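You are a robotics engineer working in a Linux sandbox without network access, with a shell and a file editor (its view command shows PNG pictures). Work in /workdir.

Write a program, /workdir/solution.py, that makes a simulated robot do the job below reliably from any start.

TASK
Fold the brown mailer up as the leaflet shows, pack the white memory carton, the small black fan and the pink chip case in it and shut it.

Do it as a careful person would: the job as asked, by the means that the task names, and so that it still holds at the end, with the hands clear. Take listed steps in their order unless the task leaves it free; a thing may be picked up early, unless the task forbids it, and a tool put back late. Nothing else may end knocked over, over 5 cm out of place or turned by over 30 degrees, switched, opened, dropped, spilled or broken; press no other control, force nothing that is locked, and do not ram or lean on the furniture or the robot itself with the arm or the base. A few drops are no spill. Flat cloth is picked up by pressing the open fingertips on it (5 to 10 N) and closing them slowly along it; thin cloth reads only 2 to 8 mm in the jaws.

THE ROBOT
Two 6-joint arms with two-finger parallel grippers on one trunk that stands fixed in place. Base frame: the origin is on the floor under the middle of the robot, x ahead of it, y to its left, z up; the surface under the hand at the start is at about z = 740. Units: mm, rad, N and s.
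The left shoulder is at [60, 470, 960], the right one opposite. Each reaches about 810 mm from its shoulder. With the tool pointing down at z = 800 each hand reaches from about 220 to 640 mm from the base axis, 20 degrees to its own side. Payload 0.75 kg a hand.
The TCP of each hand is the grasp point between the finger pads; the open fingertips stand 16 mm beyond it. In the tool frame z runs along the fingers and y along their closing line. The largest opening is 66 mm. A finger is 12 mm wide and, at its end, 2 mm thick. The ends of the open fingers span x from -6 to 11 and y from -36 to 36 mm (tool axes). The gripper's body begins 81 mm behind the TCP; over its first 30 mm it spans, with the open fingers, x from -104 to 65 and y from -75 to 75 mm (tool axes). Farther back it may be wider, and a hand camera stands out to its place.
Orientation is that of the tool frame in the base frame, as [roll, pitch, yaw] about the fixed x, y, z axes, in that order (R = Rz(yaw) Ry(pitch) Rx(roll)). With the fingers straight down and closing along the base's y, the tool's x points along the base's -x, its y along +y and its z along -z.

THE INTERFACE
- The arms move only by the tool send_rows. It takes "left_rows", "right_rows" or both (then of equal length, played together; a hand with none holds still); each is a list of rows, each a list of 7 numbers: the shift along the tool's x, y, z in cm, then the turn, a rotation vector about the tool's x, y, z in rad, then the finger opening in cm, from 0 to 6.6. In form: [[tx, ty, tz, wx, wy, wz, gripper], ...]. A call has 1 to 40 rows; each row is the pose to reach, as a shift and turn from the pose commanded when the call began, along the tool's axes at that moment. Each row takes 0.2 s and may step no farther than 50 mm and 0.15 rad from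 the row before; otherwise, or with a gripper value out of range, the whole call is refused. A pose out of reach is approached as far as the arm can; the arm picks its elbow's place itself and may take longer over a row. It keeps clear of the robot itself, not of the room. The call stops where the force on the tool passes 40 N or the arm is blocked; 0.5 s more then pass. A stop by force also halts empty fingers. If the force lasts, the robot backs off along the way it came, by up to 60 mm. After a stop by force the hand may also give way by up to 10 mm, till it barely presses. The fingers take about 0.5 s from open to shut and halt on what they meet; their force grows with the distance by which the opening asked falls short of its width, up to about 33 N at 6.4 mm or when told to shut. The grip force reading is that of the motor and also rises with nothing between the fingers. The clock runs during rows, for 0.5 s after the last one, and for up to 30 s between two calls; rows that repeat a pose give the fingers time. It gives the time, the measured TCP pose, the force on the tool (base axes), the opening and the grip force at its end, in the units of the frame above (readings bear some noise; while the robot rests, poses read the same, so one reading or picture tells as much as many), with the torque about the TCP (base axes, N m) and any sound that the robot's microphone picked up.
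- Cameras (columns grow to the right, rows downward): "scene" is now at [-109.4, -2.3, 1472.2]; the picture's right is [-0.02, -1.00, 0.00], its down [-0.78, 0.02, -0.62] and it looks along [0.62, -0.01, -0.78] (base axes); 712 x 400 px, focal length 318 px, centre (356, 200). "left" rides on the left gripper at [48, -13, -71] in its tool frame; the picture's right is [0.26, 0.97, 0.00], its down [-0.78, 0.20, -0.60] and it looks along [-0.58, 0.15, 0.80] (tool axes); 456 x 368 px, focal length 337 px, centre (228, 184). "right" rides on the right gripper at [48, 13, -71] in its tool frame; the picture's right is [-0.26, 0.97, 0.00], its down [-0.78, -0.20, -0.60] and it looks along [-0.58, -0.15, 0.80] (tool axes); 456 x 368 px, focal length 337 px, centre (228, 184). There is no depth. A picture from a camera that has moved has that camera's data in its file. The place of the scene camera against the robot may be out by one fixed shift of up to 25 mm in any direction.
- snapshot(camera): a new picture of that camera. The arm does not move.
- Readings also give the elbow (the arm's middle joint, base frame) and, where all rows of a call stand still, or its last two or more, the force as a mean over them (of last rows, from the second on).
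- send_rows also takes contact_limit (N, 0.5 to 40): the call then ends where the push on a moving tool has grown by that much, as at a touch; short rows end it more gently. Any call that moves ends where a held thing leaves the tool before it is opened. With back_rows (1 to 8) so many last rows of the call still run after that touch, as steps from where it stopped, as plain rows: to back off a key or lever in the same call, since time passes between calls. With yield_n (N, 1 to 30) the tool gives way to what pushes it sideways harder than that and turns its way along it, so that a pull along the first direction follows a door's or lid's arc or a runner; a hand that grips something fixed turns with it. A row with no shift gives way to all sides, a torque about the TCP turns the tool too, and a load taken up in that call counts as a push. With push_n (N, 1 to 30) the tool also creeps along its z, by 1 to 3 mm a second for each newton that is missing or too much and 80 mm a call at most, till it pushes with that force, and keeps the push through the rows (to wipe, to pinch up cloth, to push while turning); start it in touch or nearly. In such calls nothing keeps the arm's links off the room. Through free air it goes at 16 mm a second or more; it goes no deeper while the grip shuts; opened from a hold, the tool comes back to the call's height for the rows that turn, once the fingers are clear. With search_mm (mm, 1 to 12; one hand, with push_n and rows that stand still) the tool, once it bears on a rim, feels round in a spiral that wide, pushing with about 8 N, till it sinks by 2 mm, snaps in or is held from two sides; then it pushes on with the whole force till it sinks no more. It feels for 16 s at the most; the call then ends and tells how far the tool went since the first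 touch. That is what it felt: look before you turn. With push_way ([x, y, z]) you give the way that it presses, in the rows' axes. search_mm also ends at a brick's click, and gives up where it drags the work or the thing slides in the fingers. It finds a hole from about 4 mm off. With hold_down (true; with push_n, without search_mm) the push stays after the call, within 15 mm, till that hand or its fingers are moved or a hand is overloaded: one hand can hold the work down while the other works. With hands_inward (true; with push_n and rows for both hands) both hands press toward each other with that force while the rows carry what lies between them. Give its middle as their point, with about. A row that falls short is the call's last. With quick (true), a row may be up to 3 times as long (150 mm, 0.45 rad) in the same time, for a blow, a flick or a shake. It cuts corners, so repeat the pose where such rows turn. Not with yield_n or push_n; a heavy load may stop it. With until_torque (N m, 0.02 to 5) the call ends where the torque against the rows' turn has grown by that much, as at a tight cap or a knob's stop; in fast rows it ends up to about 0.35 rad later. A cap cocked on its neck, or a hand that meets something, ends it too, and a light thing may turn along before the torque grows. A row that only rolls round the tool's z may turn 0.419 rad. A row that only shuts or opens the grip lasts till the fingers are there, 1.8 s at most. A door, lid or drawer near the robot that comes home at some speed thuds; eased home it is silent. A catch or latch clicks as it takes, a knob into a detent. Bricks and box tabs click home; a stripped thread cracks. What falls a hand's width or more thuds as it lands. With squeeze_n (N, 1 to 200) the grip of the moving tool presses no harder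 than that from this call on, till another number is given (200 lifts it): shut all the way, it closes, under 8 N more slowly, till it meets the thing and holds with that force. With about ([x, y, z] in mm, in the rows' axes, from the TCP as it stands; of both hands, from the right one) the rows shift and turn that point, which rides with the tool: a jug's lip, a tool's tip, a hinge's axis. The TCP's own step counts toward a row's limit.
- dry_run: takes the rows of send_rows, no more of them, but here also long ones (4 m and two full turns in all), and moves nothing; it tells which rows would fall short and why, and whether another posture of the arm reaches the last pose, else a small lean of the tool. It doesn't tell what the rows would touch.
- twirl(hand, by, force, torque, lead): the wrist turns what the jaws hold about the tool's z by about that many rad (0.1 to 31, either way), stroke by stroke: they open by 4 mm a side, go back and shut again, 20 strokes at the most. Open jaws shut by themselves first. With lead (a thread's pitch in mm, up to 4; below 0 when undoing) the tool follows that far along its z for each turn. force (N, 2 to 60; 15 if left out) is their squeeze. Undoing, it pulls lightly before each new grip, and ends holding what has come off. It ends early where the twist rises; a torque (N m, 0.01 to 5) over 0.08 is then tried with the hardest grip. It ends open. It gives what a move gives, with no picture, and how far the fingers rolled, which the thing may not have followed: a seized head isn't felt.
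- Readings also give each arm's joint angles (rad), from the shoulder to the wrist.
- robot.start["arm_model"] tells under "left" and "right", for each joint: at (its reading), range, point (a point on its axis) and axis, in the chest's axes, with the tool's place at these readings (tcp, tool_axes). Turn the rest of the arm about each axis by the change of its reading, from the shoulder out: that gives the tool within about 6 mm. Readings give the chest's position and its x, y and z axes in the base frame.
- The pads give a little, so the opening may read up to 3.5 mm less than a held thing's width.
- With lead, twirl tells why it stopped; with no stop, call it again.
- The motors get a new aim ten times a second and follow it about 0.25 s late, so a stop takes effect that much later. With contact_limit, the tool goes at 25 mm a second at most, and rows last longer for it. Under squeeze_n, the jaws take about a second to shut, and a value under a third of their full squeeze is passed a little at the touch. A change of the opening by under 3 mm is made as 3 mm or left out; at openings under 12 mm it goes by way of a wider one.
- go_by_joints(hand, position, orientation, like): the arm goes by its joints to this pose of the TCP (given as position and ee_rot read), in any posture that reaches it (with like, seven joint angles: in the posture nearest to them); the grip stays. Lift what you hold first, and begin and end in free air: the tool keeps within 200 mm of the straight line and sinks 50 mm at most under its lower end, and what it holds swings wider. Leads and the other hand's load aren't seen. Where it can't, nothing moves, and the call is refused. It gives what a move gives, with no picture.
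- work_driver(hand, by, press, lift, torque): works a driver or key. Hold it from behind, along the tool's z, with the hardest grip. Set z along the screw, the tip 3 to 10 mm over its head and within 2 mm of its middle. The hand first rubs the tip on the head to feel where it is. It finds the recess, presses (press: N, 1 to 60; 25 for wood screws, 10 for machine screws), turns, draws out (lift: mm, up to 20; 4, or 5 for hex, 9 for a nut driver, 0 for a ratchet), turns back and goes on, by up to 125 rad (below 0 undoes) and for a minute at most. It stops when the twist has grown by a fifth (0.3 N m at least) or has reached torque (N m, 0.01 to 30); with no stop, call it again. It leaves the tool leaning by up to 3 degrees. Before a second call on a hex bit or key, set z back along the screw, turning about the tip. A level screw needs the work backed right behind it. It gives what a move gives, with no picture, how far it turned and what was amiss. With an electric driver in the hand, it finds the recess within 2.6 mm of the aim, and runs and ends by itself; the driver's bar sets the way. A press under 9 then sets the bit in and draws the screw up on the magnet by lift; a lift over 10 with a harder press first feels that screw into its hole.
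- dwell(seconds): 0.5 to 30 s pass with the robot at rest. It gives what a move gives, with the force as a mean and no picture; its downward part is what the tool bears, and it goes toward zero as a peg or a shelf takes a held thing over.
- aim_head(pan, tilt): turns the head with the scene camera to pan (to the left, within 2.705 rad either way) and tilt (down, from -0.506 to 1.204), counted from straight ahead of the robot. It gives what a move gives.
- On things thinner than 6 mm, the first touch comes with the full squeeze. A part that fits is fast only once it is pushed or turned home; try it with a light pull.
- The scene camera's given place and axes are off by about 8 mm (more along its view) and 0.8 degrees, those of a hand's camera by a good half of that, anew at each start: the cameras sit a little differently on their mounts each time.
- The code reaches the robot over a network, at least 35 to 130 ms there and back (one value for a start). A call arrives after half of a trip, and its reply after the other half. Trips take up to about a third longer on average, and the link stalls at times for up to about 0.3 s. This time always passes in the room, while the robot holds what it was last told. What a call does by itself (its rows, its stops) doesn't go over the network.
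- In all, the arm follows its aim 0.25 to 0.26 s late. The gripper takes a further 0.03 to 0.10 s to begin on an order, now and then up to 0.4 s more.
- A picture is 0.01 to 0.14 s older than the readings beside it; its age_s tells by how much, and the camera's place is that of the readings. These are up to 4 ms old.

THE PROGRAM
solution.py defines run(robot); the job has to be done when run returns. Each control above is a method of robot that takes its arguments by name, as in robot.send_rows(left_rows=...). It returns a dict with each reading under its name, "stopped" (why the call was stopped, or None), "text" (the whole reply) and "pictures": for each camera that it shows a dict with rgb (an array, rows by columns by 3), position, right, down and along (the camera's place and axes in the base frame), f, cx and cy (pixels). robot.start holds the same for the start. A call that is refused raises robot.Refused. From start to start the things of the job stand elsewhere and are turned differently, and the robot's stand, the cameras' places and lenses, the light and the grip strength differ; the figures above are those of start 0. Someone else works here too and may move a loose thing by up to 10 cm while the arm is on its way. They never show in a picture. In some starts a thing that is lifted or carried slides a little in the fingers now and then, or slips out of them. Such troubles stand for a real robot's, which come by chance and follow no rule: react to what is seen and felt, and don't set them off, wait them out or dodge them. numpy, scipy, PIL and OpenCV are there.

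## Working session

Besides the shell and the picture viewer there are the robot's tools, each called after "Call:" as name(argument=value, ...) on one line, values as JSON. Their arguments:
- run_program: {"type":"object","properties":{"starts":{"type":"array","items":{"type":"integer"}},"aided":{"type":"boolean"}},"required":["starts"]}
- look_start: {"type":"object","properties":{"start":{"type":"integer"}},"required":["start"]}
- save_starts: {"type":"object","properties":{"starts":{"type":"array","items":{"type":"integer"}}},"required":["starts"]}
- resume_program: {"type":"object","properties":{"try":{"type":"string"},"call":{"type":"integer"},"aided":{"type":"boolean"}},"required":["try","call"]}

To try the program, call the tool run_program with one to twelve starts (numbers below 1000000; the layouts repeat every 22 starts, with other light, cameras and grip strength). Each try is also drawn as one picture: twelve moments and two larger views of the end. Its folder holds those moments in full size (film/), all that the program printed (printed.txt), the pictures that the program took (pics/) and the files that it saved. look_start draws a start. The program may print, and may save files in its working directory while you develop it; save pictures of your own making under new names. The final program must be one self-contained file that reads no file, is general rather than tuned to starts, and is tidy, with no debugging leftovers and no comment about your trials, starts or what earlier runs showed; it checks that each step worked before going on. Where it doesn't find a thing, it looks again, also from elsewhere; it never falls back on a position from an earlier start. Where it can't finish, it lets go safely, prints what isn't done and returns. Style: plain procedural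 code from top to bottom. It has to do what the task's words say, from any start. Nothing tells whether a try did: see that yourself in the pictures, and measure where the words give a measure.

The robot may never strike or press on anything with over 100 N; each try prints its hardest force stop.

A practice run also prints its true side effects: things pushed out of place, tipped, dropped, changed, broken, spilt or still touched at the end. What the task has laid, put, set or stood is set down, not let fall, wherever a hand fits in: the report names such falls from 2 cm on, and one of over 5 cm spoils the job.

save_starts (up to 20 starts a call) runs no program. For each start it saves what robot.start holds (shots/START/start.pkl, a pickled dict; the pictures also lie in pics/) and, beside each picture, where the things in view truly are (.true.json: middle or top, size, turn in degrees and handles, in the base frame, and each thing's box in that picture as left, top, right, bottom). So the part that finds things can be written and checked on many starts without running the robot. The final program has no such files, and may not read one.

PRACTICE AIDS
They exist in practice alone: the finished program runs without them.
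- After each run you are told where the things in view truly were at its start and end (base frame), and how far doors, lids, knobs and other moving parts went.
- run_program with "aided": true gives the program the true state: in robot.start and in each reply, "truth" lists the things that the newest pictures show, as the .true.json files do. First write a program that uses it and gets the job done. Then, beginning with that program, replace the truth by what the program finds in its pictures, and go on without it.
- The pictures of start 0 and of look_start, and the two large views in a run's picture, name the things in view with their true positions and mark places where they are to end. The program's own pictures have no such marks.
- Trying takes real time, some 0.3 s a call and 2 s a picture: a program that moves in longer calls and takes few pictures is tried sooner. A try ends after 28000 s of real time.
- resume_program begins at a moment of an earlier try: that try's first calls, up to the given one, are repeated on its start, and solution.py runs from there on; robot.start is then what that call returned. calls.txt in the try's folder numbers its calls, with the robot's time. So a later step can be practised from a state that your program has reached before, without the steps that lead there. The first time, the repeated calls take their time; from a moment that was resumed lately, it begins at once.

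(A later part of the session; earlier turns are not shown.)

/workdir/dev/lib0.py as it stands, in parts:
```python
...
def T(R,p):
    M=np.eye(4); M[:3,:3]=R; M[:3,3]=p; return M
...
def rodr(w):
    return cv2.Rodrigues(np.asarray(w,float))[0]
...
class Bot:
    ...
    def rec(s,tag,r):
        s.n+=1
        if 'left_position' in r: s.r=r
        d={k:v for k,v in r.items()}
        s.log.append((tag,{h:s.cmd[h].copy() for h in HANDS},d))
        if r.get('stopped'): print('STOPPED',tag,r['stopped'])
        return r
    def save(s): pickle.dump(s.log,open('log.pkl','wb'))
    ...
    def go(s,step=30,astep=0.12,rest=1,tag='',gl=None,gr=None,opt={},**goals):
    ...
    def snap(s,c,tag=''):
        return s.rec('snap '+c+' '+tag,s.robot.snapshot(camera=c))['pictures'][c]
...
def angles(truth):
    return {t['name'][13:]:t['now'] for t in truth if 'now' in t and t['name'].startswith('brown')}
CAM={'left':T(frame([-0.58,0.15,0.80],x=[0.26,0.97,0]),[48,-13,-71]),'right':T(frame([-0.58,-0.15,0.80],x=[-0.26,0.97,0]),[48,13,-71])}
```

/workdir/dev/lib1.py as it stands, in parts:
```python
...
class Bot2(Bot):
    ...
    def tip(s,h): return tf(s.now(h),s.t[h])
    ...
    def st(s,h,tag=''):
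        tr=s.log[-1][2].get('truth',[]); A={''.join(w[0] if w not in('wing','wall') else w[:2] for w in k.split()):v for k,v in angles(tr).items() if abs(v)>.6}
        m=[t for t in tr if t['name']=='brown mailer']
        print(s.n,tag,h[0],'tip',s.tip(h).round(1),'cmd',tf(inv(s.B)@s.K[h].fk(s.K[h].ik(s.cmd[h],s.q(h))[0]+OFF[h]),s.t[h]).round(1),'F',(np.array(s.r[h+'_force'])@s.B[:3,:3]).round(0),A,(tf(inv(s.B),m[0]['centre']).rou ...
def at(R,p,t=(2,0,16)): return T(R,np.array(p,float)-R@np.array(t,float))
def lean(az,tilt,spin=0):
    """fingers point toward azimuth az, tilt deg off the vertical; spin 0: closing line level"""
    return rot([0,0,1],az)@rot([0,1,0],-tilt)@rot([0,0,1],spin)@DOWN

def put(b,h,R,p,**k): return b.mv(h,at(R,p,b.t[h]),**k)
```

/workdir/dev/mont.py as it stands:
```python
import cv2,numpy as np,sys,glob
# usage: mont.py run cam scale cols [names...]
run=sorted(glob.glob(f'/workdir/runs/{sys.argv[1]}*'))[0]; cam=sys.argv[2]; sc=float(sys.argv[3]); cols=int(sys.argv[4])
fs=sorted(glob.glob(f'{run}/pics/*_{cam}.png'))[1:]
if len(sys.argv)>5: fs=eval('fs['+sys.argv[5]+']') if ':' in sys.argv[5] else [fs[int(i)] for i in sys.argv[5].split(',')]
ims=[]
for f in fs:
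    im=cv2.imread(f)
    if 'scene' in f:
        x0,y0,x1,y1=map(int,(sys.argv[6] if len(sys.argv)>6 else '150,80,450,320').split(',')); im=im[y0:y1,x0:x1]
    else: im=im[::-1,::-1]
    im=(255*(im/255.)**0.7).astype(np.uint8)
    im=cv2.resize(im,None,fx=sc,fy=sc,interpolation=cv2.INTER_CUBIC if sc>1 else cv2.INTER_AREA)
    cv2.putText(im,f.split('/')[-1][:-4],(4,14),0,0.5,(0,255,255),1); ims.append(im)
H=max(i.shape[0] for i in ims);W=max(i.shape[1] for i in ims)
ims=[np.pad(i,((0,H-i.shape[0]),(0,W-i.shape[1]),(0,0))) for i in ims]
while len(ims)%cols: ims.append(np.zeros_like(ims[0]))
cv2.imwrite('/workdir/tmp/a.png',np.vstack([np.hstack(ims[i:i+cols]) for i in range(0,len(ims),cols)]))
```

```bash
cd /workdir; cat $(ls -d runs/* | tail -1)/out.txt | cut -c1-250
```

```text
4  r tip [  0.2 -30.   20.1] cmd [ -5.4 -29.   16.3] F [2. 2. 3.] {} (array([-0.,  0.,  1.]), -77.0, 0)
5 10 r tip [ -0.3 -30.5   9.6] cmd [ -5.4 -29.1   6.3] F [2. 1. 4.] {} (array([-0.,  0.,  1.]), -77.0, 0)
6 4 r tip [ -0.5 -30.5   4.9] cmd [ -5.4 -29.2   0.4] F [2. 1. 8.] {} (array([-0.,  0.,  1.]), -77.0, 0)
7 -2 r tip [  0.1 -30.    4.9] cmd [ -5.4 -29.3  -5.6] F [-3. -5. 13.] {} (array([0., 1., 1.]), -77.0, 0)
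11  l tip [ -0.7 238.4  19.9] cmd [ -5.1 245.1  13.2] F [ 2. -0.  2.] {} (array([0., 1., 1.]), -77.0, 0)
12 10 l tip [ -2.1 240.8   8.9] cmd [ -5.4 245.3   3.2] F [1. 0. 5.] {} (array([0., 1., 1.]), -77.0, 0)
13 5 l tip [ -3.5 240.7   3.7] cmd [ -5.6 245.4  -1.7] F [-1.  2.  4.] {} (array([0., 1., 1.]), -77.0, 0)
14 2 l tip [ -4.2 241.4   0.9] cmd [ -5.7 245.5  -4.7] F [-4.  6. 12.] {} (array([0., 1., 1.]), -77.0, 0)
15 -1 l tip [ -4.  241.5   0.6] cmd [ -5.8 245.5  -7.7] F [-5. 13. 23.] {} (array([0., 1., 1.]), -77.0, 0)
18 (234, -1) l tip [ -4.2 241.6   0.5] cmd [ -5.7 241.6  -7.7] F [-2.  6. 11.] {} (array([0., 1., 1.]), -77.0, 0) stopped in row 2 (left hand): the force on the tool passed its limit at 48 N (the readings are from after the stop); the commanded pose 
19 (230, -1) l tip [ -4.2 241.5   0.6] cmd [ -5.6 237.7  -7.8] F [-4. 16. 15.] {} (array([0., 1., 1.]), -77.0, 0)
20 (226, -1) l tip [ -4.1 241.2   0.8] cmd [ -5.5 233.8  -7.9] F [-4. 25. 24.] {} (array([0., 1., 1.]), -77.0, 0)
21 (222, -1) l tip [ -4.3 241.2   0.8] cmd [ -5.4 229.9  -8. ] F [-2.  3.  6.] {} (array([0., 1., 1.]), -77.0, 0) stopped in row 2 (left hand): the force on the tool passed its limit at 49 N (the readings are from after the stop); the commanded pose 
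22 (222, 6) l tip [ -6.2 241.5   3.2] cmd [ -5.2 229.8  -1.1] F [ 2. -1. -8.] {} (array([0., 1., 1.]), -77.0, 0)
23 (222, 12) l tip [ -5.6 240.9   8.5] cmd [ -5.  229.7   4.9] F [ 3. -3. -8.] {} (array([0., 1., 1.]), -77.0, 0)
24 (221, 18) l tip [ -3.7 241.   14.9] cmd [ -4.8 228.6  10.8] F [ 5. -2. -8.] {} (array([0., 1., 1.]), -77.0, 0)
25 (220, 24) l tip [ -4.  239.8  21. ] cmd [ -4.6 227.4  16.8] F [ 3.  0. -8.] {} (array([0., 1., 1.]), -77.0, 0)
28 (218, 30) l tip [ -5.6 238.6  26.1] cmd [ -4.3 225.3  22.7] F [ 2. -0. -7.] {} (array([0., 1., 1.]), -77.0, 0)
29 (215, 40) l tip [ -5.3 235.8  36. ] cmd [ -3.9 222.1  32.6] F [ 2. -0. -7.] {} (array([0., 1., 1.]), -77.0, 0)
30 (205, 55) l tip [ -5.7 227.2  50. ] cmd [ -3.2 211.8  47.4] F [ 2.  0. -6.] {} (array([0., 1., 1.]), -77.0, 0)
33 (190, 65) l tip [ -6.  212.8  59.2] cmd [ -2.6 196.7  57.1] F [-0.  2. -6.] {} (array([0., 1., 1.]), -77.0, 0)
34 (170, 65) l tip [ -2.1 191.2  66.6] cmd [ -2.2 176.9  56.8] F [-1.  4.  2.] {} (array([0., 1., 1.]), -77.0, 0)
35 (150, 65) l tip [ -0.4 170.5  68.8] cmd [ -1.9 157.1  56.5] F [-4.  4.  2.] {} (array([0., 1., 1.]), -77.0, 0)
36 (130, 65) l tip [  0.4 151.4  67.7] cmd [ -1.5 137.2  56.2] F [-4.  5.  2.] {} (array([0., 1., 1.]), -77.0, 0)
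37 (110, 65) l tip [  0.5 131.8  67.8] cmd [ -1.2 117.2  55.9] F [-4.  5.  3.] {} (array([0., 1., 1.]), -77.0, 0)
38 (98, 65) l tip [  1.7 120.   67.4] cmd [ -1.  105.1  55.8] F [-3.  6.  2.] {} (array([0., 1., 1.]), -77.0, 0)
39  l tip [  1.7 120.   67.4] cmd [ -1.  105.1  55.8] F [-3.  6.  2.] {} (array([0., 1., 1.]), -77.0, 0)
40  l tip [  0.8 217.5 116.6] cmd [ -1.3 204.2 112.5] F [ 5. -4. -4.] {} (array([0., 1., 1.]), -77.0, 0)
41  l tip [ -0.2 218.6 117. ] cmd [ -1.3 204.2 112.5] F [ 2. -3. -4.] {} (array([0., 1., 1.]), -77.0, 0)
42  l tip [ -0.5 218.8 117.5] cmd [ -1.3 204.2 112.5] F [ 3. -1. -3.] {} (array([0., 1., 1.]), -77.0, 0)
43  l tip [ -0.7 218.7 117.9] cmd [ -1.3 204.2 112.5] F [ 1. -1. -2.] {} (array([0., 1., 1.]), -77.0, 0)
44  l tip [ -0.7 218.7 117.9] cmd [ -1.3 204.2 112.5] F [ 1. -1. -2.] {} (array([0., 1., 1.]), -77.0, 0)
```

```bash
cd /workdir; cat >> dev/lib1.py <<'EOF'
def land(b,h,R,p,z0=14,over=2.,**k):
    p=np.array(p,float); put(b,h,R,[p[0],p[1],p[2]+z0],fix=4,tol=.7,**k)
    z=p[2]+z0; zp=b.tip(h)[2]; lag0=zp-z
    for i in range(12):
        z-=max(2,min(6,zp-p[2]-2)); put(b,h,R,[p[0],p[1],z],rest=0); t=b.tip(h)
        if t[2]-z>lag0+over and zp-t[2]<.8 and t[2]<p[2]+4: break
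        zp=t[2]
    b.st(h,'landed'); return z
EOF
cat > dev/e3.py <<'EOF'
def run(robot):
    b=Bot2(robot)
    RL=lean(-90,15,90); RR=lean(90,15)
    sg=-np.sign(RL[2,1]); b.t['left']=(2,sg*31,16)
    put(b,'left',RL,[0,240,100],g=6)
    put(b,'right',RR,[0,-30,100],g=0)
    z=land(b,'right',RR,[0,-30,4],over=3)
    b.snap('scene')
    z=land(b,'left',RL,[0,234,0],over=1)
    put(b,'left',RL,[0,234,z+3]); b.st('left')
    b.snap('left');b.snap('scene')
    for g in (5.4,4.8,4.2):
        b.go(gl=g); b.st('left',g)
    b.snap('left');b.snap('scene')
    b.t['left']=(2,sg*22,16); t=b.tip('left'); v0=234-9
    for v,z in ((0,6),(0,12),(1,18),(2,24),(4,30),(7,40),(15,55),(30,70),(50,80),(70,80),(90,80),(110,80),(130,80)):
        put(b,'left',RL,[0,v0-v,z]); b.st('left',(v,z))
        if z in (24,55): b.snap('left');b.snap('scene')
    b.snap('scene'); b.st('left')
    put(b,'left',RL,[0,200,150],rest=2); b.st('left')
    for i in range(2):
        b.rec('dwell',robot.dwell(seconds=10)); b.st('left')
    b.snap('scene'); b.st('left')
    b.save()
EOF
cat dev/lib0.py dev/lib1.py dev/e3.py > solution.py
```

```text
(no output)
```

Call:
run_program(starts=[6], aided=true)

```text
start 6: the program ran to its end; ended at 64 s after 53 calls; force stops 0; side effects: mailer is still touched; picture: runs/008_start6/film.png
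truly, at the start (base frame, mm): brown mailer middle [341.0, 49.0, 741.0], turned -77.0 degrees; white memory carton middle [401.0, -261.0, 756.0], turned -85.0 degrees; brown mailer inside top [345.0, 50.0, 743.0], turned -77.0 degrees; small black fan middle [316.0, -269.0, 756.0], turned -81.0 degrees; pink chip case middle [482.0, -254.0, 756.0], turned -90.0 degrees; brown mailer front wall middle [253.0, 29.0, 741.0], turned to 0.0 degrees (shut 90.0, open 0.0); brown mailer left front ear middle [227.0, 148.0, 741.0], turned to -0.0 degrees (shut 90.0, open 0.0); brown mailer left outer wall middle [312.0, 176.0, 741.0], turned to -0.0 degrees (shut 90.0, open 0.0); brown mailer right front ear middle [280.0, -89.0, 741.0], turned to -0.0 degrees (shut 90.0, open 0.0); order board middle [401.0, -261.0, 744.0], turned -85.0 degrees; brown mailer back wall middle [429.0, 69.0, 741.0], turned to -0.0 degrees (shut 90.0, open 0.0); brown mailer right outer wall middle [369.0, -78.0, 741.0], turned to -0.0 degrees (shut 90.0, open 0.0); brown mailer left wall top middle [305.0, 210.0, 741.0], turned to 0.0 degrees (shut 90.0, open 0.0); brown mailer left back ear middle [401.0, 187.0, 741.0], turned to 0.0 degrees (shut 90.0, open 0.0); brown mailer right wall top middle [377.0, -112.0, 741.0], turned to 0.0 degrees (shut 90.0, open 0.0); brown mailer left inner wall middle [297.0, 243.0, 741.0], turned to 0.0 degrees (shut 90.0, open 0.0)
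truly, at the end (base frame, mm): brown mailer middle [342.0, 50.0, 741.0], turned -77.0 degrees; white memory carton middle [401.0, -261.0, 756.0], turned -85.0 degrees; brown mailer inside top [346.0, 51.0, 743.0], turned -77.0 degrees; small black fan middle [316.0, -269.0, 756.0], turned -81.0 degrees; pink chip case middle [482.0, -254.0, 756.0], turned -90.0 degrees; brown mailer front wall middle [254.0, 31.0, 742.0], turned to 0.1 degrees (shut 90.0, open 0.0); brown mailer back wall middle [431.0, 70.0, 741.0], turned to 0.0 degrees (shut 90.0, open 0.0); brown mailer right outer wall middle [370.0, -76.0, 742.0], turned to 0.0 degrees (shut 90.0, open 0.0); brown mailer right front ear middle [281.0, -87.0, 742.0], turned to 0.0 degrees (shut 90.0, open 0.0); brown mailer right back ear middle [455.0, -48.0, 742.0], turned to 0.0 degrees (shut 90.0, open 0.0); brown mailer right wall top middle [378.0, -110.0, 742.0], turned to -0.0 degrees (shut 90.0, open 0.0); brown mailer left inner wall middle [299.0, 245.0, 742.0], turned to -0.0 degrees (shut 90.0, open 0.0); brown mailer left outer wall middle [314.0, 177.0, 741.0], turned to 0.0 degrees (shut 90.0, open 0.0); brown mailer left wall top middle [306.0, 211.0, 742.0], turned to -0.0 degrees (shut 90.0, open 0.0); brown mailer right inner wall middle [385.0, -144.0, 742.0], turned to -0.0 degrees (shut 90.0, open 0.0); brown mailer left front ear middle [229.0, 149.0, 742.0], turned to -0.0 degrees (shut 90.0, open 0.0)
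truly, parts that move: brown mailer front wall turns from 90 (shut) to 0 (open) degrees: 0 at the start, 0 to 0.1 on the way, 0.1 at the end; brown mailer left front ear turns from 90 (shut) to 0 (open) degrees: -0 at the start, -0 to -0 on the way, -0 at the end; brown mailer left outer wall turns from 90 (shut) to 0 (open) degrees: -0 at the start, -0 to -0 on the way, 0 at the end; brown mailer right front ear turns from 90 (shut) to 0 (open) degrees: -0 at the start, -0 to -0 on the way, 0 at the end; brown mailer back wall turns from 90 (shut) to 0 (open) degrees: -0 at the start, -0 to -0 on the way, 0 at the end; brown mailer right outer wall turns from 90 (shut) to 0 (open) degrees: -0 at the start, -0 to -0 on the way, 0 at the end; brown mailer left wall top turns from 90 (shut) to 0 (open) degrees: 0 at the start, 0 to 0 on the way, -0 at the end; brown mailer left back ear turns from 90 (shut) to 0 (open) degrees: 0 at the start, 0 to 0 on the way, 0 at the end
```

```bash
cd /workdir; cat $(ls -d runs/* | tail -1)/out.txt | cut -c1-250
```

```text
12 landed r tip [ -0.6 -30.7   5. ] cmd [ -3.7 -27.1   1.2] F [-6. -7.  7.] {} (array([-0.,  0.,  1.]), -77.0, 0)
23 landed l tip [ -0.6 231.8   0.3] cmd [ -0.9 235.4  -7.7] F [-4.  8. 15.] {} (array([0., 1., 1.]), -77.0, 0)
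24  l tip [ -0.6 232.    0.2] cmd [ -0.9 235.4  -4.7] F [-4.  6.  9.] {} (array([0., 1., 1.]), -77.0, 0)
27 5.4 l tip [ -0.7 231.5  -0.3] cmd [ -0.9 235.4  -4.7] F [-3.  3.  4.] {} (array([0., 1., 1.]), -77.0, 0)
28 4.8 l tip [ -1.1 232.1  -0.5] cmd [ -0.9 235.4  -4.7] F [-4.  3.  2.] {} (array([0., 1., 1.]), -77.0, 0)
29 4.2 l tip [ -0.4 233.5  -1.2] cmd [ -0.9 235.4  -4.7] F [-1.  5.  4.] {} (array([1., 1., 1.]), -77.0, 0)
32 (0, 6) l tip [ -1.4 225.8   1. ] cmd [ -0.8 226.3   2.2] F [-0.  2. -3.] {} (array([1., 1., 1.]), -77.0, 0)
33 (0, 12) l tip [ -3.6 227.6   3. ] cmd [ -0.6 226.3   8.2] F [ 1. -0. -7.] {} (array([1., 1., 1.]), -77.0, 0)
34 (1, 18) l tip [ -3.6 227.1   9.2] cmd [ -0.5 225.3  14.2] F [ 1. -1. -8.] {} (array([1., 1., 1.]), -77.0, 0)
35 (2, 24) l tip [ -4.6 227.4  14.7] cmd [ -0.3 224.3  20.2] F [-0. -0. -6.] {} (array([1., 1., 1.]), -77.0, 0)
38 (4, 30) l tip [ -3.8 225.4  20.4] cmd [ -0.1 222.3  26.2] F [-0.  1. -7.] {} (array([1., 1., 1.]), -77.0, 0)
39 (7, 40) l tip [ -3.6 222.6  30.5] cmd [  0.1 219.3  36.2] F [-0.  0. -7.] {} (array([1., 1., 1.]), -77.0, 0)
40 (15, 55) l tip [ -2.8 213.7  45.3] cmd [  0.5 211.3  51.1] F [-0.  0. -7.] {} (array([1., 1., 1.]), -77.0, 0)
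43 (30, 70) l tip [ -2.3 199.7  59.4] cmd [  0.9 196.3  66. ] F [ 1.  1. -7.] {} (array([1., 1., 1.]), -77.0, 0)
44 (50, 80) l tip [ -1.  179.3  72.9] cmd [  1.1 176.1  75.9] F [-1.  2. -3.] {} (array([1., 1., 1.]), -77.0, 0)
45 (70, 80) l tip [  0.8 156.1  79.6] cmd [  1.2 156.1  75.6] F [-3.  6.  0.] {} (array([1., 1., 1.]), -77.0, 0)
46 (90, 80) l tip [  1.2 136.1  80.5] cmd [  1.2 136.   75.4] F [-4.  7.  1.] {} (array([1., 1., 1.]), -77.0, 0)
47 (110, 80) l tip [  0.7 116.   81. ] cmd [  1.2 116.   75.2] F [-4.  8.  1.] {} (array([1., 1., 1.]), -77.0, 0)
48 (130, 80) l tip [ 0.7 96.9 79.4] cmd [ 1.3 95.9 75. ] F [-3.  7.  1.] {} (array([1., 1., 1.]), -77.0, 0)
49  l tip [ 0.7 96.9 79.4] cmd [ 1.3 95.9 75. ] F [-3.  7.  1.] {} (array([1., 1., 1.]), -77.0, 0)
50  l tip [  2.4 199.7 143.1] cmd [  2.6 201.3 146.2] F [ 4. -7. -2.] {} (array([1., 1., 1.]), -77.0, 0)
51  l tip [  1.3 201.1 143.2] cmd [  2.6 201.3 146.2] F [ 3. -4. -3.] {} (array([1., 1., 1.]), -77.0, 0)
52  l tip [  1.5 201.7 144. ] cmd [  2.6 201.3 146.2] F [ 2. -3. -2.] {} (array([1., 1., 1.]), -77.0, 0)
53  l tip [  1.5 201.7 144. ] cmd [  2.6 201.3 146.2] F [ 2. -3. -2.] {} (array([1., 1., 1.]), -77.0, 0)
```

```bash
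cd /workdir; python3 dev/mont.py 008 left 1.5 2
```

```text
(no output)
```

View /workdir/tmp/a.png

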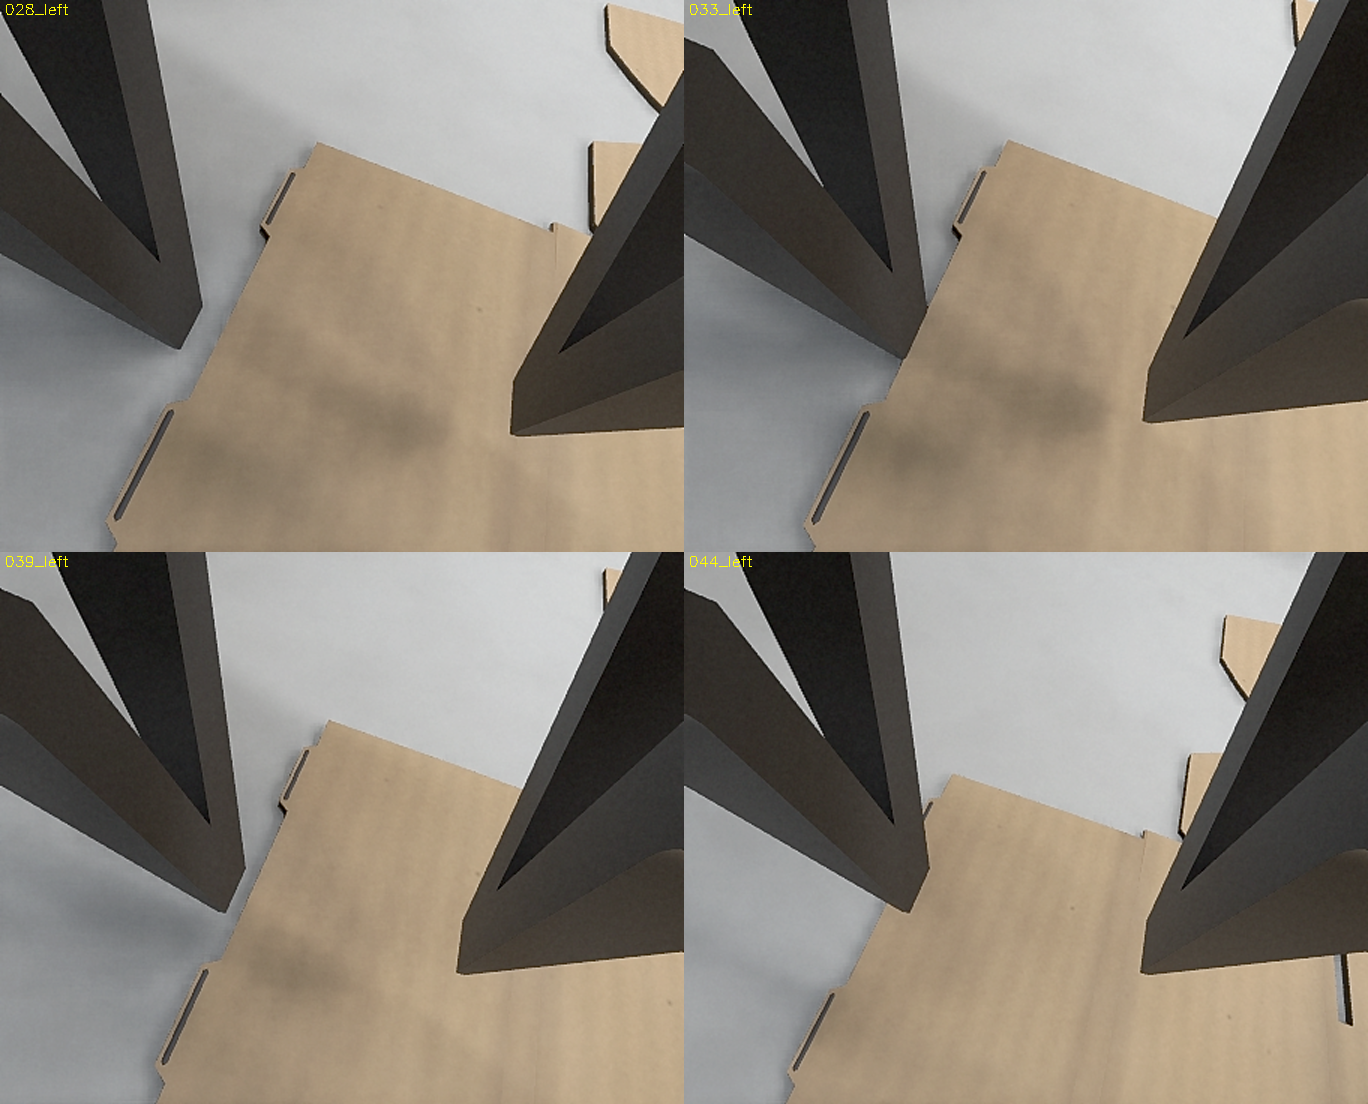

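```bash
cd /workdir; python3 - <<'EOF'
exec(open('/workdir/dev/lib0.py').read());exec(open('/workdir/dev/vis0.py').read())
x=np.array([-0.02,-0.1,-0.22,2.43,1.55,5.67]); C=CAM['left']@T(rodr(x[:3]/57.3),x[3:])
log=pickle.load(open('runs/008_start6/log.pkl','rb'))
print([(t,d.get('left_gripper_width'),d.get('left_grasp_force')) for t,c,d in log[22:33]])
for nm,pts in (('60',[(202,305),(180,348),(514,382),(511,434)]),('42',[(926-684,308),(903-684,357),(1148-684,371),(1143-684,421)])):
  for X,Y in pts:
    u=456-(X+.5)/1.5; v=368-(Y+.5)/1.5
    d=C[:3,:3]@[(u-228)/336.7,(v-184)/336.7,1]
    print(nm,[(C[:3,3]+d*(z-C[2,3])/d[2]).round(1) for z in (14,16,18)])
EOF
```

```text
[('', 60.3, 1.1), ('', 59.9, 0.2), ('snap left ', None, None), ('snap scene ', None, None), ('', 54.0, 0.1), ('', 48.1, 0.0), ('', 42.9, 1.9), ('snap left ', None, None), ('snap scene ', None, None), ('', 42.2, 0.0), ('', 42.2, 0.2)]
60 [array([-1. , 29.7, 14. ]), array([-2.1, 30.6, 16. ]), array([-3.2, 31.6, 18. ])]
60 [array([ 8.6, 29.6, 14. ]), array([ 7.8, 30.6, 16. ]), array([ 6.9, 31.6, 18. ])]
60 [array([ -0.5, -29.4,  14. ]), array([ -1.6, -29.9,  16. ]), array([ -2.7, -30.4,  18. ])]
60 [array([  9. , -29.5,  14. ]), array([  8.2, -29.9,  16. ]), array([  7.3, -30.4,  18. ])]
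42 [array([-2.4, 22. , 14. ]), array([-3.5, 22.8, 16. ]), array([-4.7, 23.6, 18. ])]
42 [array([ 8.5, 22.1, 14. ]), array([ 7.6, 22.9, 16. ]), array([ 6.7, 23.6, 18. ])]
42 [array([ -0.3, -20.7,  14. ]), array([ -1.4, -21. ,  16. ]), array([ -2.5, -21.3,  18. ])]
42 [array([  9.1, -21. ,  14. ]), array([  8.2, -21.2,  16. ]), array([  7.3, -21.5,  18. ])]
```

```bash
cd /workdir; sed -i "s/'F',(np.array/'g',s.r[h+'_gripper_width'],s.r[h+'_grasp_force'],'F',(np.array/" dev/lib1.py
cat > dev/e3.py <<'EOF'
def run(robot):
    b=Bot2(robot)
    RL=lean(-90,15,90); RR=lean(90,15)
    sg=-np.sign(RL[2,1]); b.t['left']=(3,sg*30,16)
    put(b,'left',RL,[0,240,100],g=6)
    put(b,'right',RR,[0,-30,100],g=0)
    z=land(b,'right',RR,[0,-30,4],over=5)
    z=land(b,'left',RL,[0,233,0],over=1)
    put(b,'left',RL,[0,233,z+5]); b.st('left')
    b.snap('left');b.snap('scene')
    b.go(gl=0,opt=dict(squeeze_n=5),rest=6); b.st('left')
    b.snap('left');b.snap('scene')
    for v,z in ((0,6),(0,12),(0,18),(0,24),(0,30),(0,40),(3,55),(10,70),(30,80),(50,80),(70,80),(90,80),(110,80)):
        put(b,'left',RL,[0,233-v,z]); b.st('left',(v,z))
        if z in (24,55): b.snap('left');b.snap('scene')
    b.snap('scene'); b.st('left')
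    put(b,'left',RL,[0,200,150],rest=2,g=6); b.st('left')
    for i in range(2):
        b.rec('dwell',robot.dwell(seconds=10)); b.st('left')
    b.snap('scene'); b.st('left')
    b.save()
EOF
cat dev/lib0.py dev/lib1.py dev/e3.py > solution.py
```

```text
(no output)
```

Call:
run_program(starts=[6], aided=true)

```text
start 6: the program ran to its end; ended at 63 s after 46 calls; force stops 0; side effects: mailer is still touched; picture: runs/009_start6/film.png
truly, at the start (base frame, mm): brown mailer middle [341.0, 49.0, 741.0], turned -77.0 degrees; white memory carton middle [401.0, -261.0, 756.0], turned -85.0 degrees; brown mailer inside top [345.0, 50.0, 743.0], turned -77.0 degrees; small black fan middle [316.0, -269.0, 756.0], turned -81.0 degrees; pink chip case middle [482.0, -254.0, 756.0], turned -90.0 degrees; brown mailer front wall middle [253.0, 29.0, 741.0], turned to 0.0 degrees (shut 90.0, open 0.0); brown mailer left front ear middle [227.0, 148.0, 741.0], turned to -0.0 degrees (shut 90.0, open 0.0); brown mailer left outer wall middle [312.0, 176.0, 741.0], turned to -0.0 degrees (shut 90.0, open 0.0); brown mailer right front ear middle [280.0, -89.0, 741.0], turned to -0.0 degrees (shut 90.0, open 0.0); order board middle [401.0, -261.0, 744.0], turned -85.0 degrees; brown mailer back wall middle [429.0, 69.0, 741.0], turned to -0.0 degrees (shut 90.0, open 0.0); brown mailer right outer wall middle [369.0, -78.0, 741.0], turned to -0.0 degrees (shut 90.0, open 0.0); brown mailer left wall top middle [305.0, 210.0, 741.0], turned to 0.0 degrees (shut 90.0, open 0.0); brown mailer left back ear middle [401.0, 187.0, 741.0], turned to 0.0 degrees (shut 90.0, open 0.0); brown mailer right wall top middle [377.0, -112.0, 741.0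], turned to 0.0 degrees (shut 90.0, open 0.0); brown mailer left inner wall middle [297.0, 243.0, 741.0], turned to 0.0 degrees (shut 90.0, open 0.0)
truly, at the end (base frame, mm): brown mailer middle [342.0, 51.0, 741.0], turned -77.0 degrees; white memory carton middle [401.0, -261.0, 756.0], turned -85.0 degrees; brown mailer inside top [346.0, 51.0, 743.0], turned -77.0 degrees; small black fan middle [316.0, -269.0, 756.0], turned -81.0 degrees; pink chip case middle [482.0, -254.0, 756.0], turned -90.0 degrees; brown mailer front wall middle [254.0, 31.0, 742.0], turned to 0.0 degrees (shut 90.0, open 0.0); brown mailer back wall middle [430.0, 70.0, 741.0], turned to 0.0 degrees (shut 90.0, open 0.0); brown mailer right outer wall middle [370.0, -76.0, 741.0], turned to 0.0 degrees (shut 90.0, open 0.0); brown mailer right front ear middle [281.0, -87.0, 742.0], turned to 0.0 degrees (shut 90.0, open 0.0); brown mailer right back ear middle [455.0, -48.0, 741.0], turned to 0.0 degrees (shut 90.0, open 0.0); brown mailer right wall top middle [378.0, -110.0, 741.0], turned to -0.0 degrees (shut 90.0, open 0.0); brown mailer left inner wall middle [298.0, 245.0, 741.0], turned to -0.0 degrees (shut 90.0, open 0.0); brown mailer left wall top middle [306.0, 211.0, 741.0], turned to -0.0 degrees (shut 90.0, open 0.0); brown mailer left outer wall middle [313.0, 177.0, 741.0], turned to 0.0 degrees (shut 90.0, open 0.0); brown mailer right inner wall middle [385.0, -144.0, 742.0], turned to -0.0 degrees (shut 90.0, open 0.0); brown mailer left front ear middle [228.0, 149.0, 742.0], turned to 0.0 degrees (shut 90.0, open 0.0)
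truly, parts that move: brown mailer front wall turns from 90 (shut) to 0 (open) degrees: 0 at the start, 0 to 0 on the way, 0 at the end; brown mailer left front ear turns from 90 (shut) to 0 (open) degrees: -0 at the start, -0 to -0 on the way, 0 at the end; brown mailer left outer wall turns from 90 (shut) to 0 (open) degrees: -0 at the start, -0 to -0 on the way, 0 at the end; brown mailer right front ear turns from 90 (shut) to 0 (open) degrees: -0 at the start, -0 to -0 on the way, 0 at the end; brown mailer back wall turns from 90 (shut) to 0 (open) degrees: -0 at the start, -0 to -0 on the way, 0 at the end; brown mailer right outer wall turns from 90 (shut) to 0 (open) degrees: -0 at the start, -0 to -0 on the way, 0 at the end; brown mailer left wall top turns from 90 (shut) to 0 (open) degrees: 0 at the start, 0 to 0 on the way, -0 at the end; brown mailer left back ear turns from 90 (shut) to 0 (open) degrees: 0 at the start, 0 to 0 on the way, 0 at the end
```

```bash
cd /workdir; cat $(ls -d runs/* | tail -1)/out.txt | cut -c1-250
```

```text
11 landed r tip [ -0.5 -29.9   5.1] cmd [ -2.5 -27.5   2.1] g 0.0 24.5 F [-6. -7.  9.] {} (array([-0.,  0.,  1.]), -77.0, 0)
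18 landed l tip [ -0.  235.    0.2] cmd [ -2.3 240.5  -7.3] g 60.3 1.0 F [ 1.  4. 16.] {} (array([-0.,  0.,  1.]), -77.0, 0)
19  l tip [ -0.1 235.6   0. ] cmd [ -2.2 240.5  -2.3] g 59.2 0.1 F [ 2. -3.  2.] {} (array([0., 1., 1.]), -77.0, 0)
22  l tip [ -1.7 237.1  -0.3] cmd [ -2.2 240.5  -2.3] g 0.0 3.6 F [0. 0. 1.] {} (array([0., 1., 1.]), -77.0, 0)
25 (0, 6) l tip [ -2.1 238.3  -0.1] cmd [ -2.1 240.5   0.7] g 0.0 3.5 F [ 1. -1. -2.] {} (array([0., 1., 1.]), -77.0, 0)
26 (0, 12) l tip [ -4.8 240.4   2.2] cmd [ -1.9 240.5   6.6] g 0.0 3.5 F [ 1. -2. -6.] {} (array([0., 1., 1.]), -77.0, 0)
27 (0, 18) l tip [ -4.4 240.5   8. ] cmd [ -1.8 240.4  12.5] g 0.0 4.1 F [ 0. -2. -8.] {} (array([0., 1., 1.]), -77.0, 0)
28 (0, 24) l tip [ -4.6 240.8  13.2] cmd [ -1.6 240.4  18.5] g 0.0 3.5 F [ 2. -3. -7.] {} (array([0., 1., 1.]), -77.0, 0)
31 (0, 30) l tip [ -3.3 240.5  19.9] cmd [ -1.4 240.4  24.4] g 0.0 3.4 F [ 3. -3. -7.] {} (array([1., 1., 1.]), -77.0, 0)
32 (0, 40) l tip [ -4.4 241.2  29.2] cmd [ -1.1 240.4  34.3] g 0.0 4.0 F [ 1. -2. -6.] {} (array([1., 1., 1.]), -77.0, 0)
33 (3, 55) l tip [ -4.7 240.5  43. ] cmd [ -0.6 237.3  49.2] g 0.0 3.3 F [ 1.  0. -7.] {} (array([1., 1., 1.]), -77.0, 0)
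36 (10, 70) l tip [ -3.6 233.5  58. ] cmd [ -0.1 230.3  63.9] g 0.0 3.5 F [ 0.  1. -6.] {} (array([1., 1., 1.]), -77.0, 0)
37 (30, 80) l tip [ -1.4 213.   70.7] cmd [  0.6 210.2  73.6] g 0.0 3.5 F [-1.  2. -4.] {} (array([1., 1., 1.]), -77.0, 0)
38 (50, 80) l tip [  0.3 190.8  77.9] cmd [  1.  190.1  73.3] g 0.0 3.6 F [-5.  5.  1.] {} (array([1., 1., 1.]), -77.0, 0)
39 (70, 80) l tip [  1.2 170.3  77.2] cmd [  1.4 170.1  73.1] g 0.0 4.3 F [-3.  7.  1.] {} (array([1., 1., 1.]), -77.0, 0)
40 (90, 80) l tip [  0.9 150.4  77. ] cmd [  1.8 150.   72.8] g 0.0 3.6 F [-3.  7.  1.] {} (array([1., 1., 1.]), -77.0, 0)
41 (110, 80) l tip [  2.2 129.3  76.8] cmd [  2.2 130.   72.6] g 0.0 3.5 F [-3.  6.  0.] {} (array([1., 1., 1.]), -77.0, 0)
42  l tip [  2.2 129.3  76.8] cmd [  2.2 130.   72.6] g 0.0 3.5 F [-3.  6.  0.] {} (array([1., 1., 1.]), -77.0, 0)
43  l tip [  3.4 204.7 139.6] cmd [  2.5 206.6 143.1] g 60.3 0.0 F [ 4. -6. -3.] {} (array([1., 1., 1.]), -77.0, 0)
44  l tip [  2.5 206.4 139.9] cmd [  2.5 206.6 143.1] g 60.3 0.0 F [ 2. -4. -2.] {} (array([1., 1., 1.]), -77.0, 0)
45  l tip [  2.8 206.6 140.4] cmd [  2.5 206.6 143.1] g 60.3 0.0 F [ 2. -3. -2.] {} (array([1., 2., 1.]), -77.0, 0)
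46  l tip [  2.8 206.6 140.4] cmd [  2.5 206.6 143.1] g 60.3 0.0 F [ 2. -3. -2.] {} (array([1., 2., 1.]), -77.0, 0)
```

```bash
cd /workdir; cat > dev/e3.py <<'EOF'
def run(robot):
    b=Bot2(robot)
    RR=lean(90,15)
    put(b,'left',lean(-90,10,90),[0,240,100],g=6)
    put(b,'right',RR,[0,-30,100],g=0)
    z=land(b,'right',RR,[0,-30,4],over=5)
    for tilt,g0,gs,un in ((5,6,(5.4,4.8,4.2,3.6),3),(10,6,(5.4,4.8,4.2,3.6),0),(25,6,(5.4,4.8,4.2,3.6),0),(45,4,(3.4,2.8,2.2,1.6),0)):
        print('---',tilt,file=b.out)
        RL=lean(-90,tilt,90); sg=-np.sign(RL[2,1]); b.t['left']=(3,sg*g0*5,16)
        put(b,'left',RL,[0,236,40],g=g0)
        z=land(b,'left',RL,[0,232,0],over=1)
        if un: put(b,'left',RL,[0,232,z+un]); b.st('left')
        b.snap('left')
        for g in gs:
            b.go(gl=g); b.st('left',g)
        b.snap('left');b.snap('scene')
        for v,z in ((0,5),(1,10),(2,15),(3,20),(5,30)):
            put(b,'left',RL,[0,232-v,z]); b.st('left',(v,z))
        b.snap('left');b.snap('scene'); b.st('left')
        put(b,'left',RL,[0,250,60],g=g0); b.st('left')
        if max(angles(b.r['truth']).values())>3: break
    b.save()
EOF
cat dev/lib0.py dev/lib1.py dev/e3.py > solution.py
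```

```text
(no output)
```

Call:
run_program(starts=[6], aided=true)

```text
start 6: the program ran to its end; ended at 91 s after 111 calls; force stops 0; side effects: mailer is still touched; picture: runs/010_start6/film.png
truly, at the start (base frame, mm): brown mailer middle [341.0, 49.0, 741.0], turned -77.0 degrees; white memory carton middle [401.0, -261.0, 756.0], turned -85.0 degrees; brown mailer inside top [345.0, 50.0, 743.0], turned -77.0 degrees; small black fan middle [316.0, -269.0, 756.0], turned -81.0 degrees; pink chip case middle [482.0, -254.0, 756.0], turned -90.0 degrees; brown mailer front wall middle [253.0, 29.0, 741.0], turned to 0.0 degrees (shut 90.0, open 0.0); brown mailer left front ear middle [227.0, 148.0, 741.0], turned to -0.0 degrees (shut 90.0, open 0.0); brown mailer left outer wall middle [312.0, 176.0, 741.0], turned to -0.0 degrees (shut 90.0, open 0.0); brown mailer right front ear middle [280.0, -89.0, 741.0], turned to -0.0 degrees (shut 90.0, open 0.0); order board middle [401.0, -261.0, 744.0], turned -85.0 degrees; brown mailer back wall middle [429.0, 69.0, 741.0], turned to -0.0 degrees (shut 90.0, open 0.0); brown mailer right outer wall middle [369.0, -78.0, 741.0], turned to -0.0 degrees (shut 90.0, open 0.0); brown mailer left wall top middle [305.0, 210.0, 741.0], turned to 0.0 degrees (shut 90.0, open 0.0); brown mailer left back ear middle [401.0, 187.0, 741.0], turned to 0.0 degrees (shut 90.0, open 0.0); brown mailer right wall top middle [377.0, -112.0, 741.0], turned to 0.0 degrees (shut 90.0, open 0.0); brown mailer left inner wall middle [297.0, 243.0, 741.0], turned to 0.0 degrees (shut 90.0, open 0.0)
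truly, at the end (base frame, mm): brown mailer middle [344.0, 48.0, 741.0], turned -77.0 degrees; white memory carton middle [401.0, -261.0, 756.0], turned -85.0 degrees; brown mailer inside top [347.0, 49.0, 743.0], turned -77.0 degrees; small black fan middle [316.0, -269.0, 756.0], turned -81.0 degrees; pink chip case middle [482.0, -254.0, 756.0], turned -90.0 degrees; brown mailer front wall middle [256.0, 28.0, 742.0], turned to 0.3 degrees (shut 90.0, open 0.0); brown mailer left inner wall middle [299.0, 242.0, 742.0], turned to -0.1 degrees (shut 90.0, open 0.0); brown mailer back wall middle [432.0, 68.0, 741.0], turned to 0.0 degrees (shut 90.0, open 0.0); brown mailer right outer wall middle [372.0, -79.0, 742.0], turned to 0.2 degrees (shut 90.0, open 0.0); brown mailer left wall top middle [307.0, 209.0, 742.0], turned to -0.1 degrees (shut 90.0, open 0.0); brown mailer right front ear middle [283.0, -90.0, 742.0], turned to -0.0 degrees (shut 90.0, open 0.0); brown mailer right back ear middle [457.0, -50.0, 742.0], turned to 0.0 degrees (shut 90.0, open 0.0); brown mailer right wall top middle [380.0, -113.0, 742.0], turned to 0.0 degrees (shut 90.0, open 0.0); brown mailer left outer wall middle [315.0, 175.0, 742.0], turned to 0.1 degrees (shut 90.0, open 0.0); brown mailer right inner wall middle [388.0, -146.0, 742.0], turned to -0.0 degrees (shut 90.0, open 0.0); brown mailer left front ear middle [230.0, 147.0, 742.0], turned to 0.0 degrees (shut 90.0, open 0.0)
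truly, parts that move: brown mailer front wall turns from 90 (shut) to 0 (open) degrees: 0 at the start, 0 to 0.3 on the way, 0.3 at the end; brown mailer left front ear turns from 90 (shut) to 0 (open) degrees: -0 at the start, -0 to -0 on the way, 0 at the end; brown mailer left outer wall turns from 90 (shut) to 0 (open) degrees: -0 at the start, -0 to 0.1 on the way, 0.1 at the end; brown mailer right front ear turns from 90 (shut) to 0 (open) degrees: -0 at the start, -0 to -0 on the way, -0 at the end; brown mailer back wall turns from 90 (shut) to 0 (open) degrees: -0 at the start, -0 to -0 on the way, 0 at the end; brown mailer right outer wall turns from 90 (shut) to 0 (open) degrees: -0 at the start, -0 to 0.3 on the way, 0.2 at the end; brown mailer left wall top turns from 90 (shut) to 0 (open) degrees: 0 at the start, -0.1 to 0 on the way, -0.1 at the end; brown mailer left back ear turns from 90 (shut) to 0 (open) degrees: 0 at the start, 0 to 0 on the way, 0 at the end
```

```bash
cd /workdir; cat $(ls -d runs/* | tail -1)/out.txt | cut -c1-200
```

```text
12 landed r tip [ -0.8 -30.1   4.8] cmd [ -5.4 -27.9  -2.3] g 0.0 24.3 F [-4. -4. 10.] {} (array([0., 1., 1.]), -77.0, 0)
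--- 5
19 landed l tip [  0.7 230.2  -0.1] cmd [ -0.  231.4  -7. ] g 60.7 2.1 F [-6.  9. 15.] {} (array([0., 1., 1.]), -77.0, 0)
20  l tip [  0.6 230.2  -0.1] cmd [  0.  231.4  -4. ] g 60.3 1.1 F [-3.  6.  5.] {} (array([0., 1., 1.]), -77.0, 0)
22 5.4 l tip [ -0.  229.9   0. ] cmd [ -0.  231.4  -4. ] g 54.4 0.0 F [-3.  5.  4.] {} (array([0., 1., 1.]), -77.0, 0)
23 4.8 l tip [  0.2 230.4  -0.1] cmd [ -0.  231.4  -4. ] g 48.8 1.8 F [-2.  6.  4.] {} (array([0., 1., 1.]), -77.0, 0)
24 4.2 l tip [  0.3 231.8  -0.6] cmd [ -0.  231.4  -4. ] g 42.5 2.7 F [-2.  8.  6.] {} (array([ 1., -0.,  1.]), -77.0, 0)
25 3.6 l tip [  0.5 232.5  -0.9] cmd [ -0.  231.4  -4. ] g 36.6 2.4 F [0. 5. 7.] {} (array([ 1., -2.,  1.]), -77.0, 0)
28 (0, 5) l tip [  0.3 232.8  -1. ] cmd [  0.  231.4  -0.1] g 36.3 1.8 F [ 2.  4. -1.] {} (array([ 1., -2.,  1.]), -77.0, 0)
29 (1, 10) l tip [ -2.5 234.1  -0.4] cmd [  0.1 230.3   4.9] g 35.5 0.1 F [-1.  2. -6.] {} (array([ 1., -2.,  1.]), -77.0, 0)
30 (2, 15) l tip [ -3.4 233.5   3.5] cmd [  0.2 229.2   9.9] g 35.5 0.2 F [ 0.  0. -6.] {} (array([ 1., -2.,  1.]), -77.0, 0)
31 (3, 20) l tip [ -3.3 232.3   8.6] cmd [  0.2 228.2  15. ] g 35.5 0.0 F [-1.  0. -6.] {} (array([ 1., -2.,  1.]), -77.0, 0)
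32 (5, 30) l tip [ -3.1 230.3  17.9] cmd [  0.3 226.1  25. ] g 35.5 0.1 F [ 0.  1. -6.] {} (array([ 1., -2.,  1.]), -77.0, 0)
34  l tip [ -3.1 230.3  17.9] cmd [  0.3 226.1  25. ] g 35.5 0.1 F [ 0.  1. -6.] {} (array([ 1., -2.,  1.]), -77.0, 0)
35  l tip [ -0.3 246.6  51.3] cmd [  0.8 248.8  55.5] g 59.6 0.1 F [ 4. -6. -5.] {} (array([ 1., -2.,  1.]), -77.0, 0)
--- 10
46 landed l tip [  0.8 230.9   0.2] cmd [  0.5 233.6  -7.3] g 60.3 1.2 F [-2.  5. 13.] {} (array([ 1., -2.,  1.]), -77.0, 0)
48 5.4 l tip [  1.  231.7  -0.3] cmd [  0.5 233.6  -7.3] g 55.1 3.0 F [-5. 11. 19.] {} (array([ 1., -2.,  1.]), -77.0, 0)
49 4.8 l tip [  1.  233.3  -0.9] cmd [  0.5 233.6  -7.3] g 49.6 3.5 F [-0. 11. 18.] {} (array([ 1., -2.,  1.]), -77.0, 0)
50 4.2 l tip [  1.1 234.9  -1.5] cmd [  0.5 233.6  -7.3] g 42.9 3.9 F [-3. 12. 16.] {} (array([ 1., -2.,  1.]), -77.0, 0)
51 3.6 l tip [  1.1 235.6  -2. ] cmd [  0.5 233.6  -7.3] g 37.4 5.0 F [-1. 13. 19.] {} (array([ 1., -2.,  1.]), -77.0, 0)
54 (0, 5) l tip [ -3.4 236.9  -0.2] cmd [  0.7 233.7   5.7] g 35.9 0.1 F [ 1. -1. -7.] {} (array([ 2., -1.,  1.]), -77.0, 0)
55 (1, 10) l tip [ -3.7 236.6   4.3] cmd [  0.8 232.8  10.7] g 35.9 0.1 F [-1.  0. -6.] {} (array([ 2., -1.,  1.]), -77.0, 0)
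56 (2, 15) l tip [ -3.2 235.3   9.2] cmd [  0.8 231.9  15.7] g 35.9 0.0 F [-0.  1. -7.] {} (array([ 2., -1.,  1.]), -77.0, 0)
57 (3, 20) l tip [ -2.8 234.2  14.5] cmd [  0.9 230.9  20.7] g 35.9 0.0 F [-0.  1. -6.] {} (array([ 2., -1.,  1.]), -77.0, 0)
58 (5, 30) l tip [ -2.3 232.6  24.6] cmd [  1.  229.1  30.7] g 35.9 0.0 F [ 1.  0. -8.] {} (array([ 2., -1.,  1.]), -77.0, 0)
60  l tip [ -2.3 232.6  24.6] cmd [  1.  229.1  30.7] g 35.9 0.0 F [ 1.  0. -8.] {} (array([ 2., -1.,  1.]), -77.0, 0)
61  l tip [  0.3 251.   57.1] cmd [  1.2 252.5  60.6] g 59.9 0.2 F [ 4. -6. -5.] {} (array([ 2., -1.,  1.]), -77.0, 0)
--- 25
71 landed l tip [  0.6 232.1   0.8] cmd [ -2.1 237.3  -7. ] g 60.3 0.9 F [-5. 10. 18.] {} (array([ 2., -1.,  1.]), -77.0, 0)
73 5.4 l tip [  0.4 232.5  -0.3] cmd [ -2.1 237.3  -7. ] g 54.4 0.8 F [-1.  7. 13.] {} (array([ 2., -1.,  1.]), -77.0, 0)
74 4.8 l tip [ -0.2 232.9  -1.4] cmd [ -2.1 237.3  -7. ] g 48.5 0.1 F [-1.  4.  6.] {} (array([ 3., -2.,  1.]), -77.0, 0)
75 4.2 l tip [ -0.3 233.   -1.4] cmd [ -2.1 237.3  -7. ] g 42.5 0.0 F [-1.  2.  2.] {} (array([ 3., -2.,  1.]), -77.0, 0)
76 3.6 l tip [ -0.4 233.7  -2.1] cmd [ -2.1 237.3  -7. ] g 36.3 0.1 F [-3.  2.  3.] {} (array([ 3., -2.,  1.]), -77.0, 0)
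79 (0, 5) l tip [ -4.3 237.1  -3.3] cmd [ -1.9 237.1  -0.1] g 36.3 0.1 F [ 3. -2. -5.] {} (array([ 3., -2.,  1.]), -77.0, 0)
80 (1, 10) l tip [ -4.6 237.8  -0. ] cmd [ -1.8 235.9   4.9] g 36.3 0.0 F [ 2. -2. -5.] {} (array([ 3., -2.,  1.]), -77.0, 0)
81 (2, 15) l tip [ -4.9 237.8   5.2] cmd [ -1.6 234.8   9.9] g 36.3 0.1 F [ 0.  0. -6.] {} (array([ 3., -2.,  1.]), -77.0, 0)
82 (3, 20) l tip [ -5.8 236.3   9.7] cmd [ -1.5 233.7  14.9] g 36.3 0.0 F [ 0. -0. -5.] {} (array([ 3., -2.,  1.]), -77.0, 0)
83 (5, 30) l tip [ -6.  234.2  20.1] cmd [ -1.2 231.4  24.9] g 36.3 0.2 F [ 0. -1. -6.] {} (array([ 3., -2.,  1.]), -77.0, 0)
85  l tip [ -6.  234.2  20.1] cmd [ -1.2 231.4  24.9] g 36.3 0.2 F [ 0. -1. -6.] {} (array([ 3., -2.,  1.]), -77.0, 0)
86  l tip [ -1.6 251.5  52.6] cmd [ -1.  253.7  55.1] g 60.3 0.1 F [ 4. -5. -6.] {} (array([ 3., -2.,  1.]), -77.0, 0)
--- 45
96 landed l tip [  1.7 233.2   1.7] cmd [  1.9 235.8  -4.5] g 40.3 0.1 F [-5. 10. 14.] {} (array([ 3., -2.,  1.]), -77.0, 0)
98 3.4 l tip [  2.4 232.9   0.4] cmd [  1.9 235.8  -4.5] g 34.0 0.0 F [-2.  2.  5.] {} (array([ 3., -2.,  1.]), -77.0, 0)
99 2.8 l tip [  1.9 232.4   0.1] cmd [  1.9 235.8  -4.5] g 28.1 0.0 F [-3.  2.  4.] {} (array([ 3., -2.,  1.]), -77.0, 0)
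100 2.2 l tip [  2.9 232.3   0. ] cmd [  1.9 235.8  -4.5] g 22.2 0.1 F [-1.  0.  5.] {} (array([ 3., -2.,  1.]), -77.0, 0)
101 1.6 l tip [  2.7 232.1  -0.2] cmd [  1.9 235.8  -4.5] g 16.3 0.0 F [-2.  2.  5.] {} (array([ 3., -2.,  1.]), -77.0, 0)
104 (0, 5) l tip [ -0.9 232.7  -0.2] cmd [  2.  235.9   2.5] g 16.3 0.1 F [ 2. -2. -8.] {} (array([ 3., -2.,  1.]), -77.0, 0)
105 (1, 10) l tip [ -0.  231.9   5. ] cmd [  2.2 234.9   7.6] g 16.3 0.0 F [ 2. -0. -9.] {} (array([ 3., -2.,  1.]), -77.0, 0)
106 (2, 15) l tip [  1.5 230.9  10.5] cmd [  2.3 233.8  12.6] g 16.3 0.2 F [ 4. -2. -9.] {} (array([ 3., -2.,  1.]), -77.0, 0)
107 (3, 20) l tip [  0.8 230.3  15.2] cmd [  2.4 232.8  17.6] g 16.3 0.1 F [ 2. -2. -9.] {} (array([ 3., -2.,  1.]), -77.0, 0)
108 (5, 30) l tip [  1.6 227.9  25.6] cmd [  2.7 230.8  27.6] g 16.3 0.1 F [ 4. -1. -9.] {} (array([ 3., -2.,  1.]), -77.0, 0)
110  l tip [  1.6 227.9  25.6] cmd [  2.7 230.8  27.6] g 16.3 0.1 F [ 4. -1. -9.] {} (array([ 3., -2.,  1.]), -77.0, 0)
111  l tip [  2.7 251.3  55.2] cmd [  3.3 253.6  57.8] g 40.3 0.0 F [ 5. -4. -6.] {} (array([ 3., -2.,  1.]), -77.0, 0)
```

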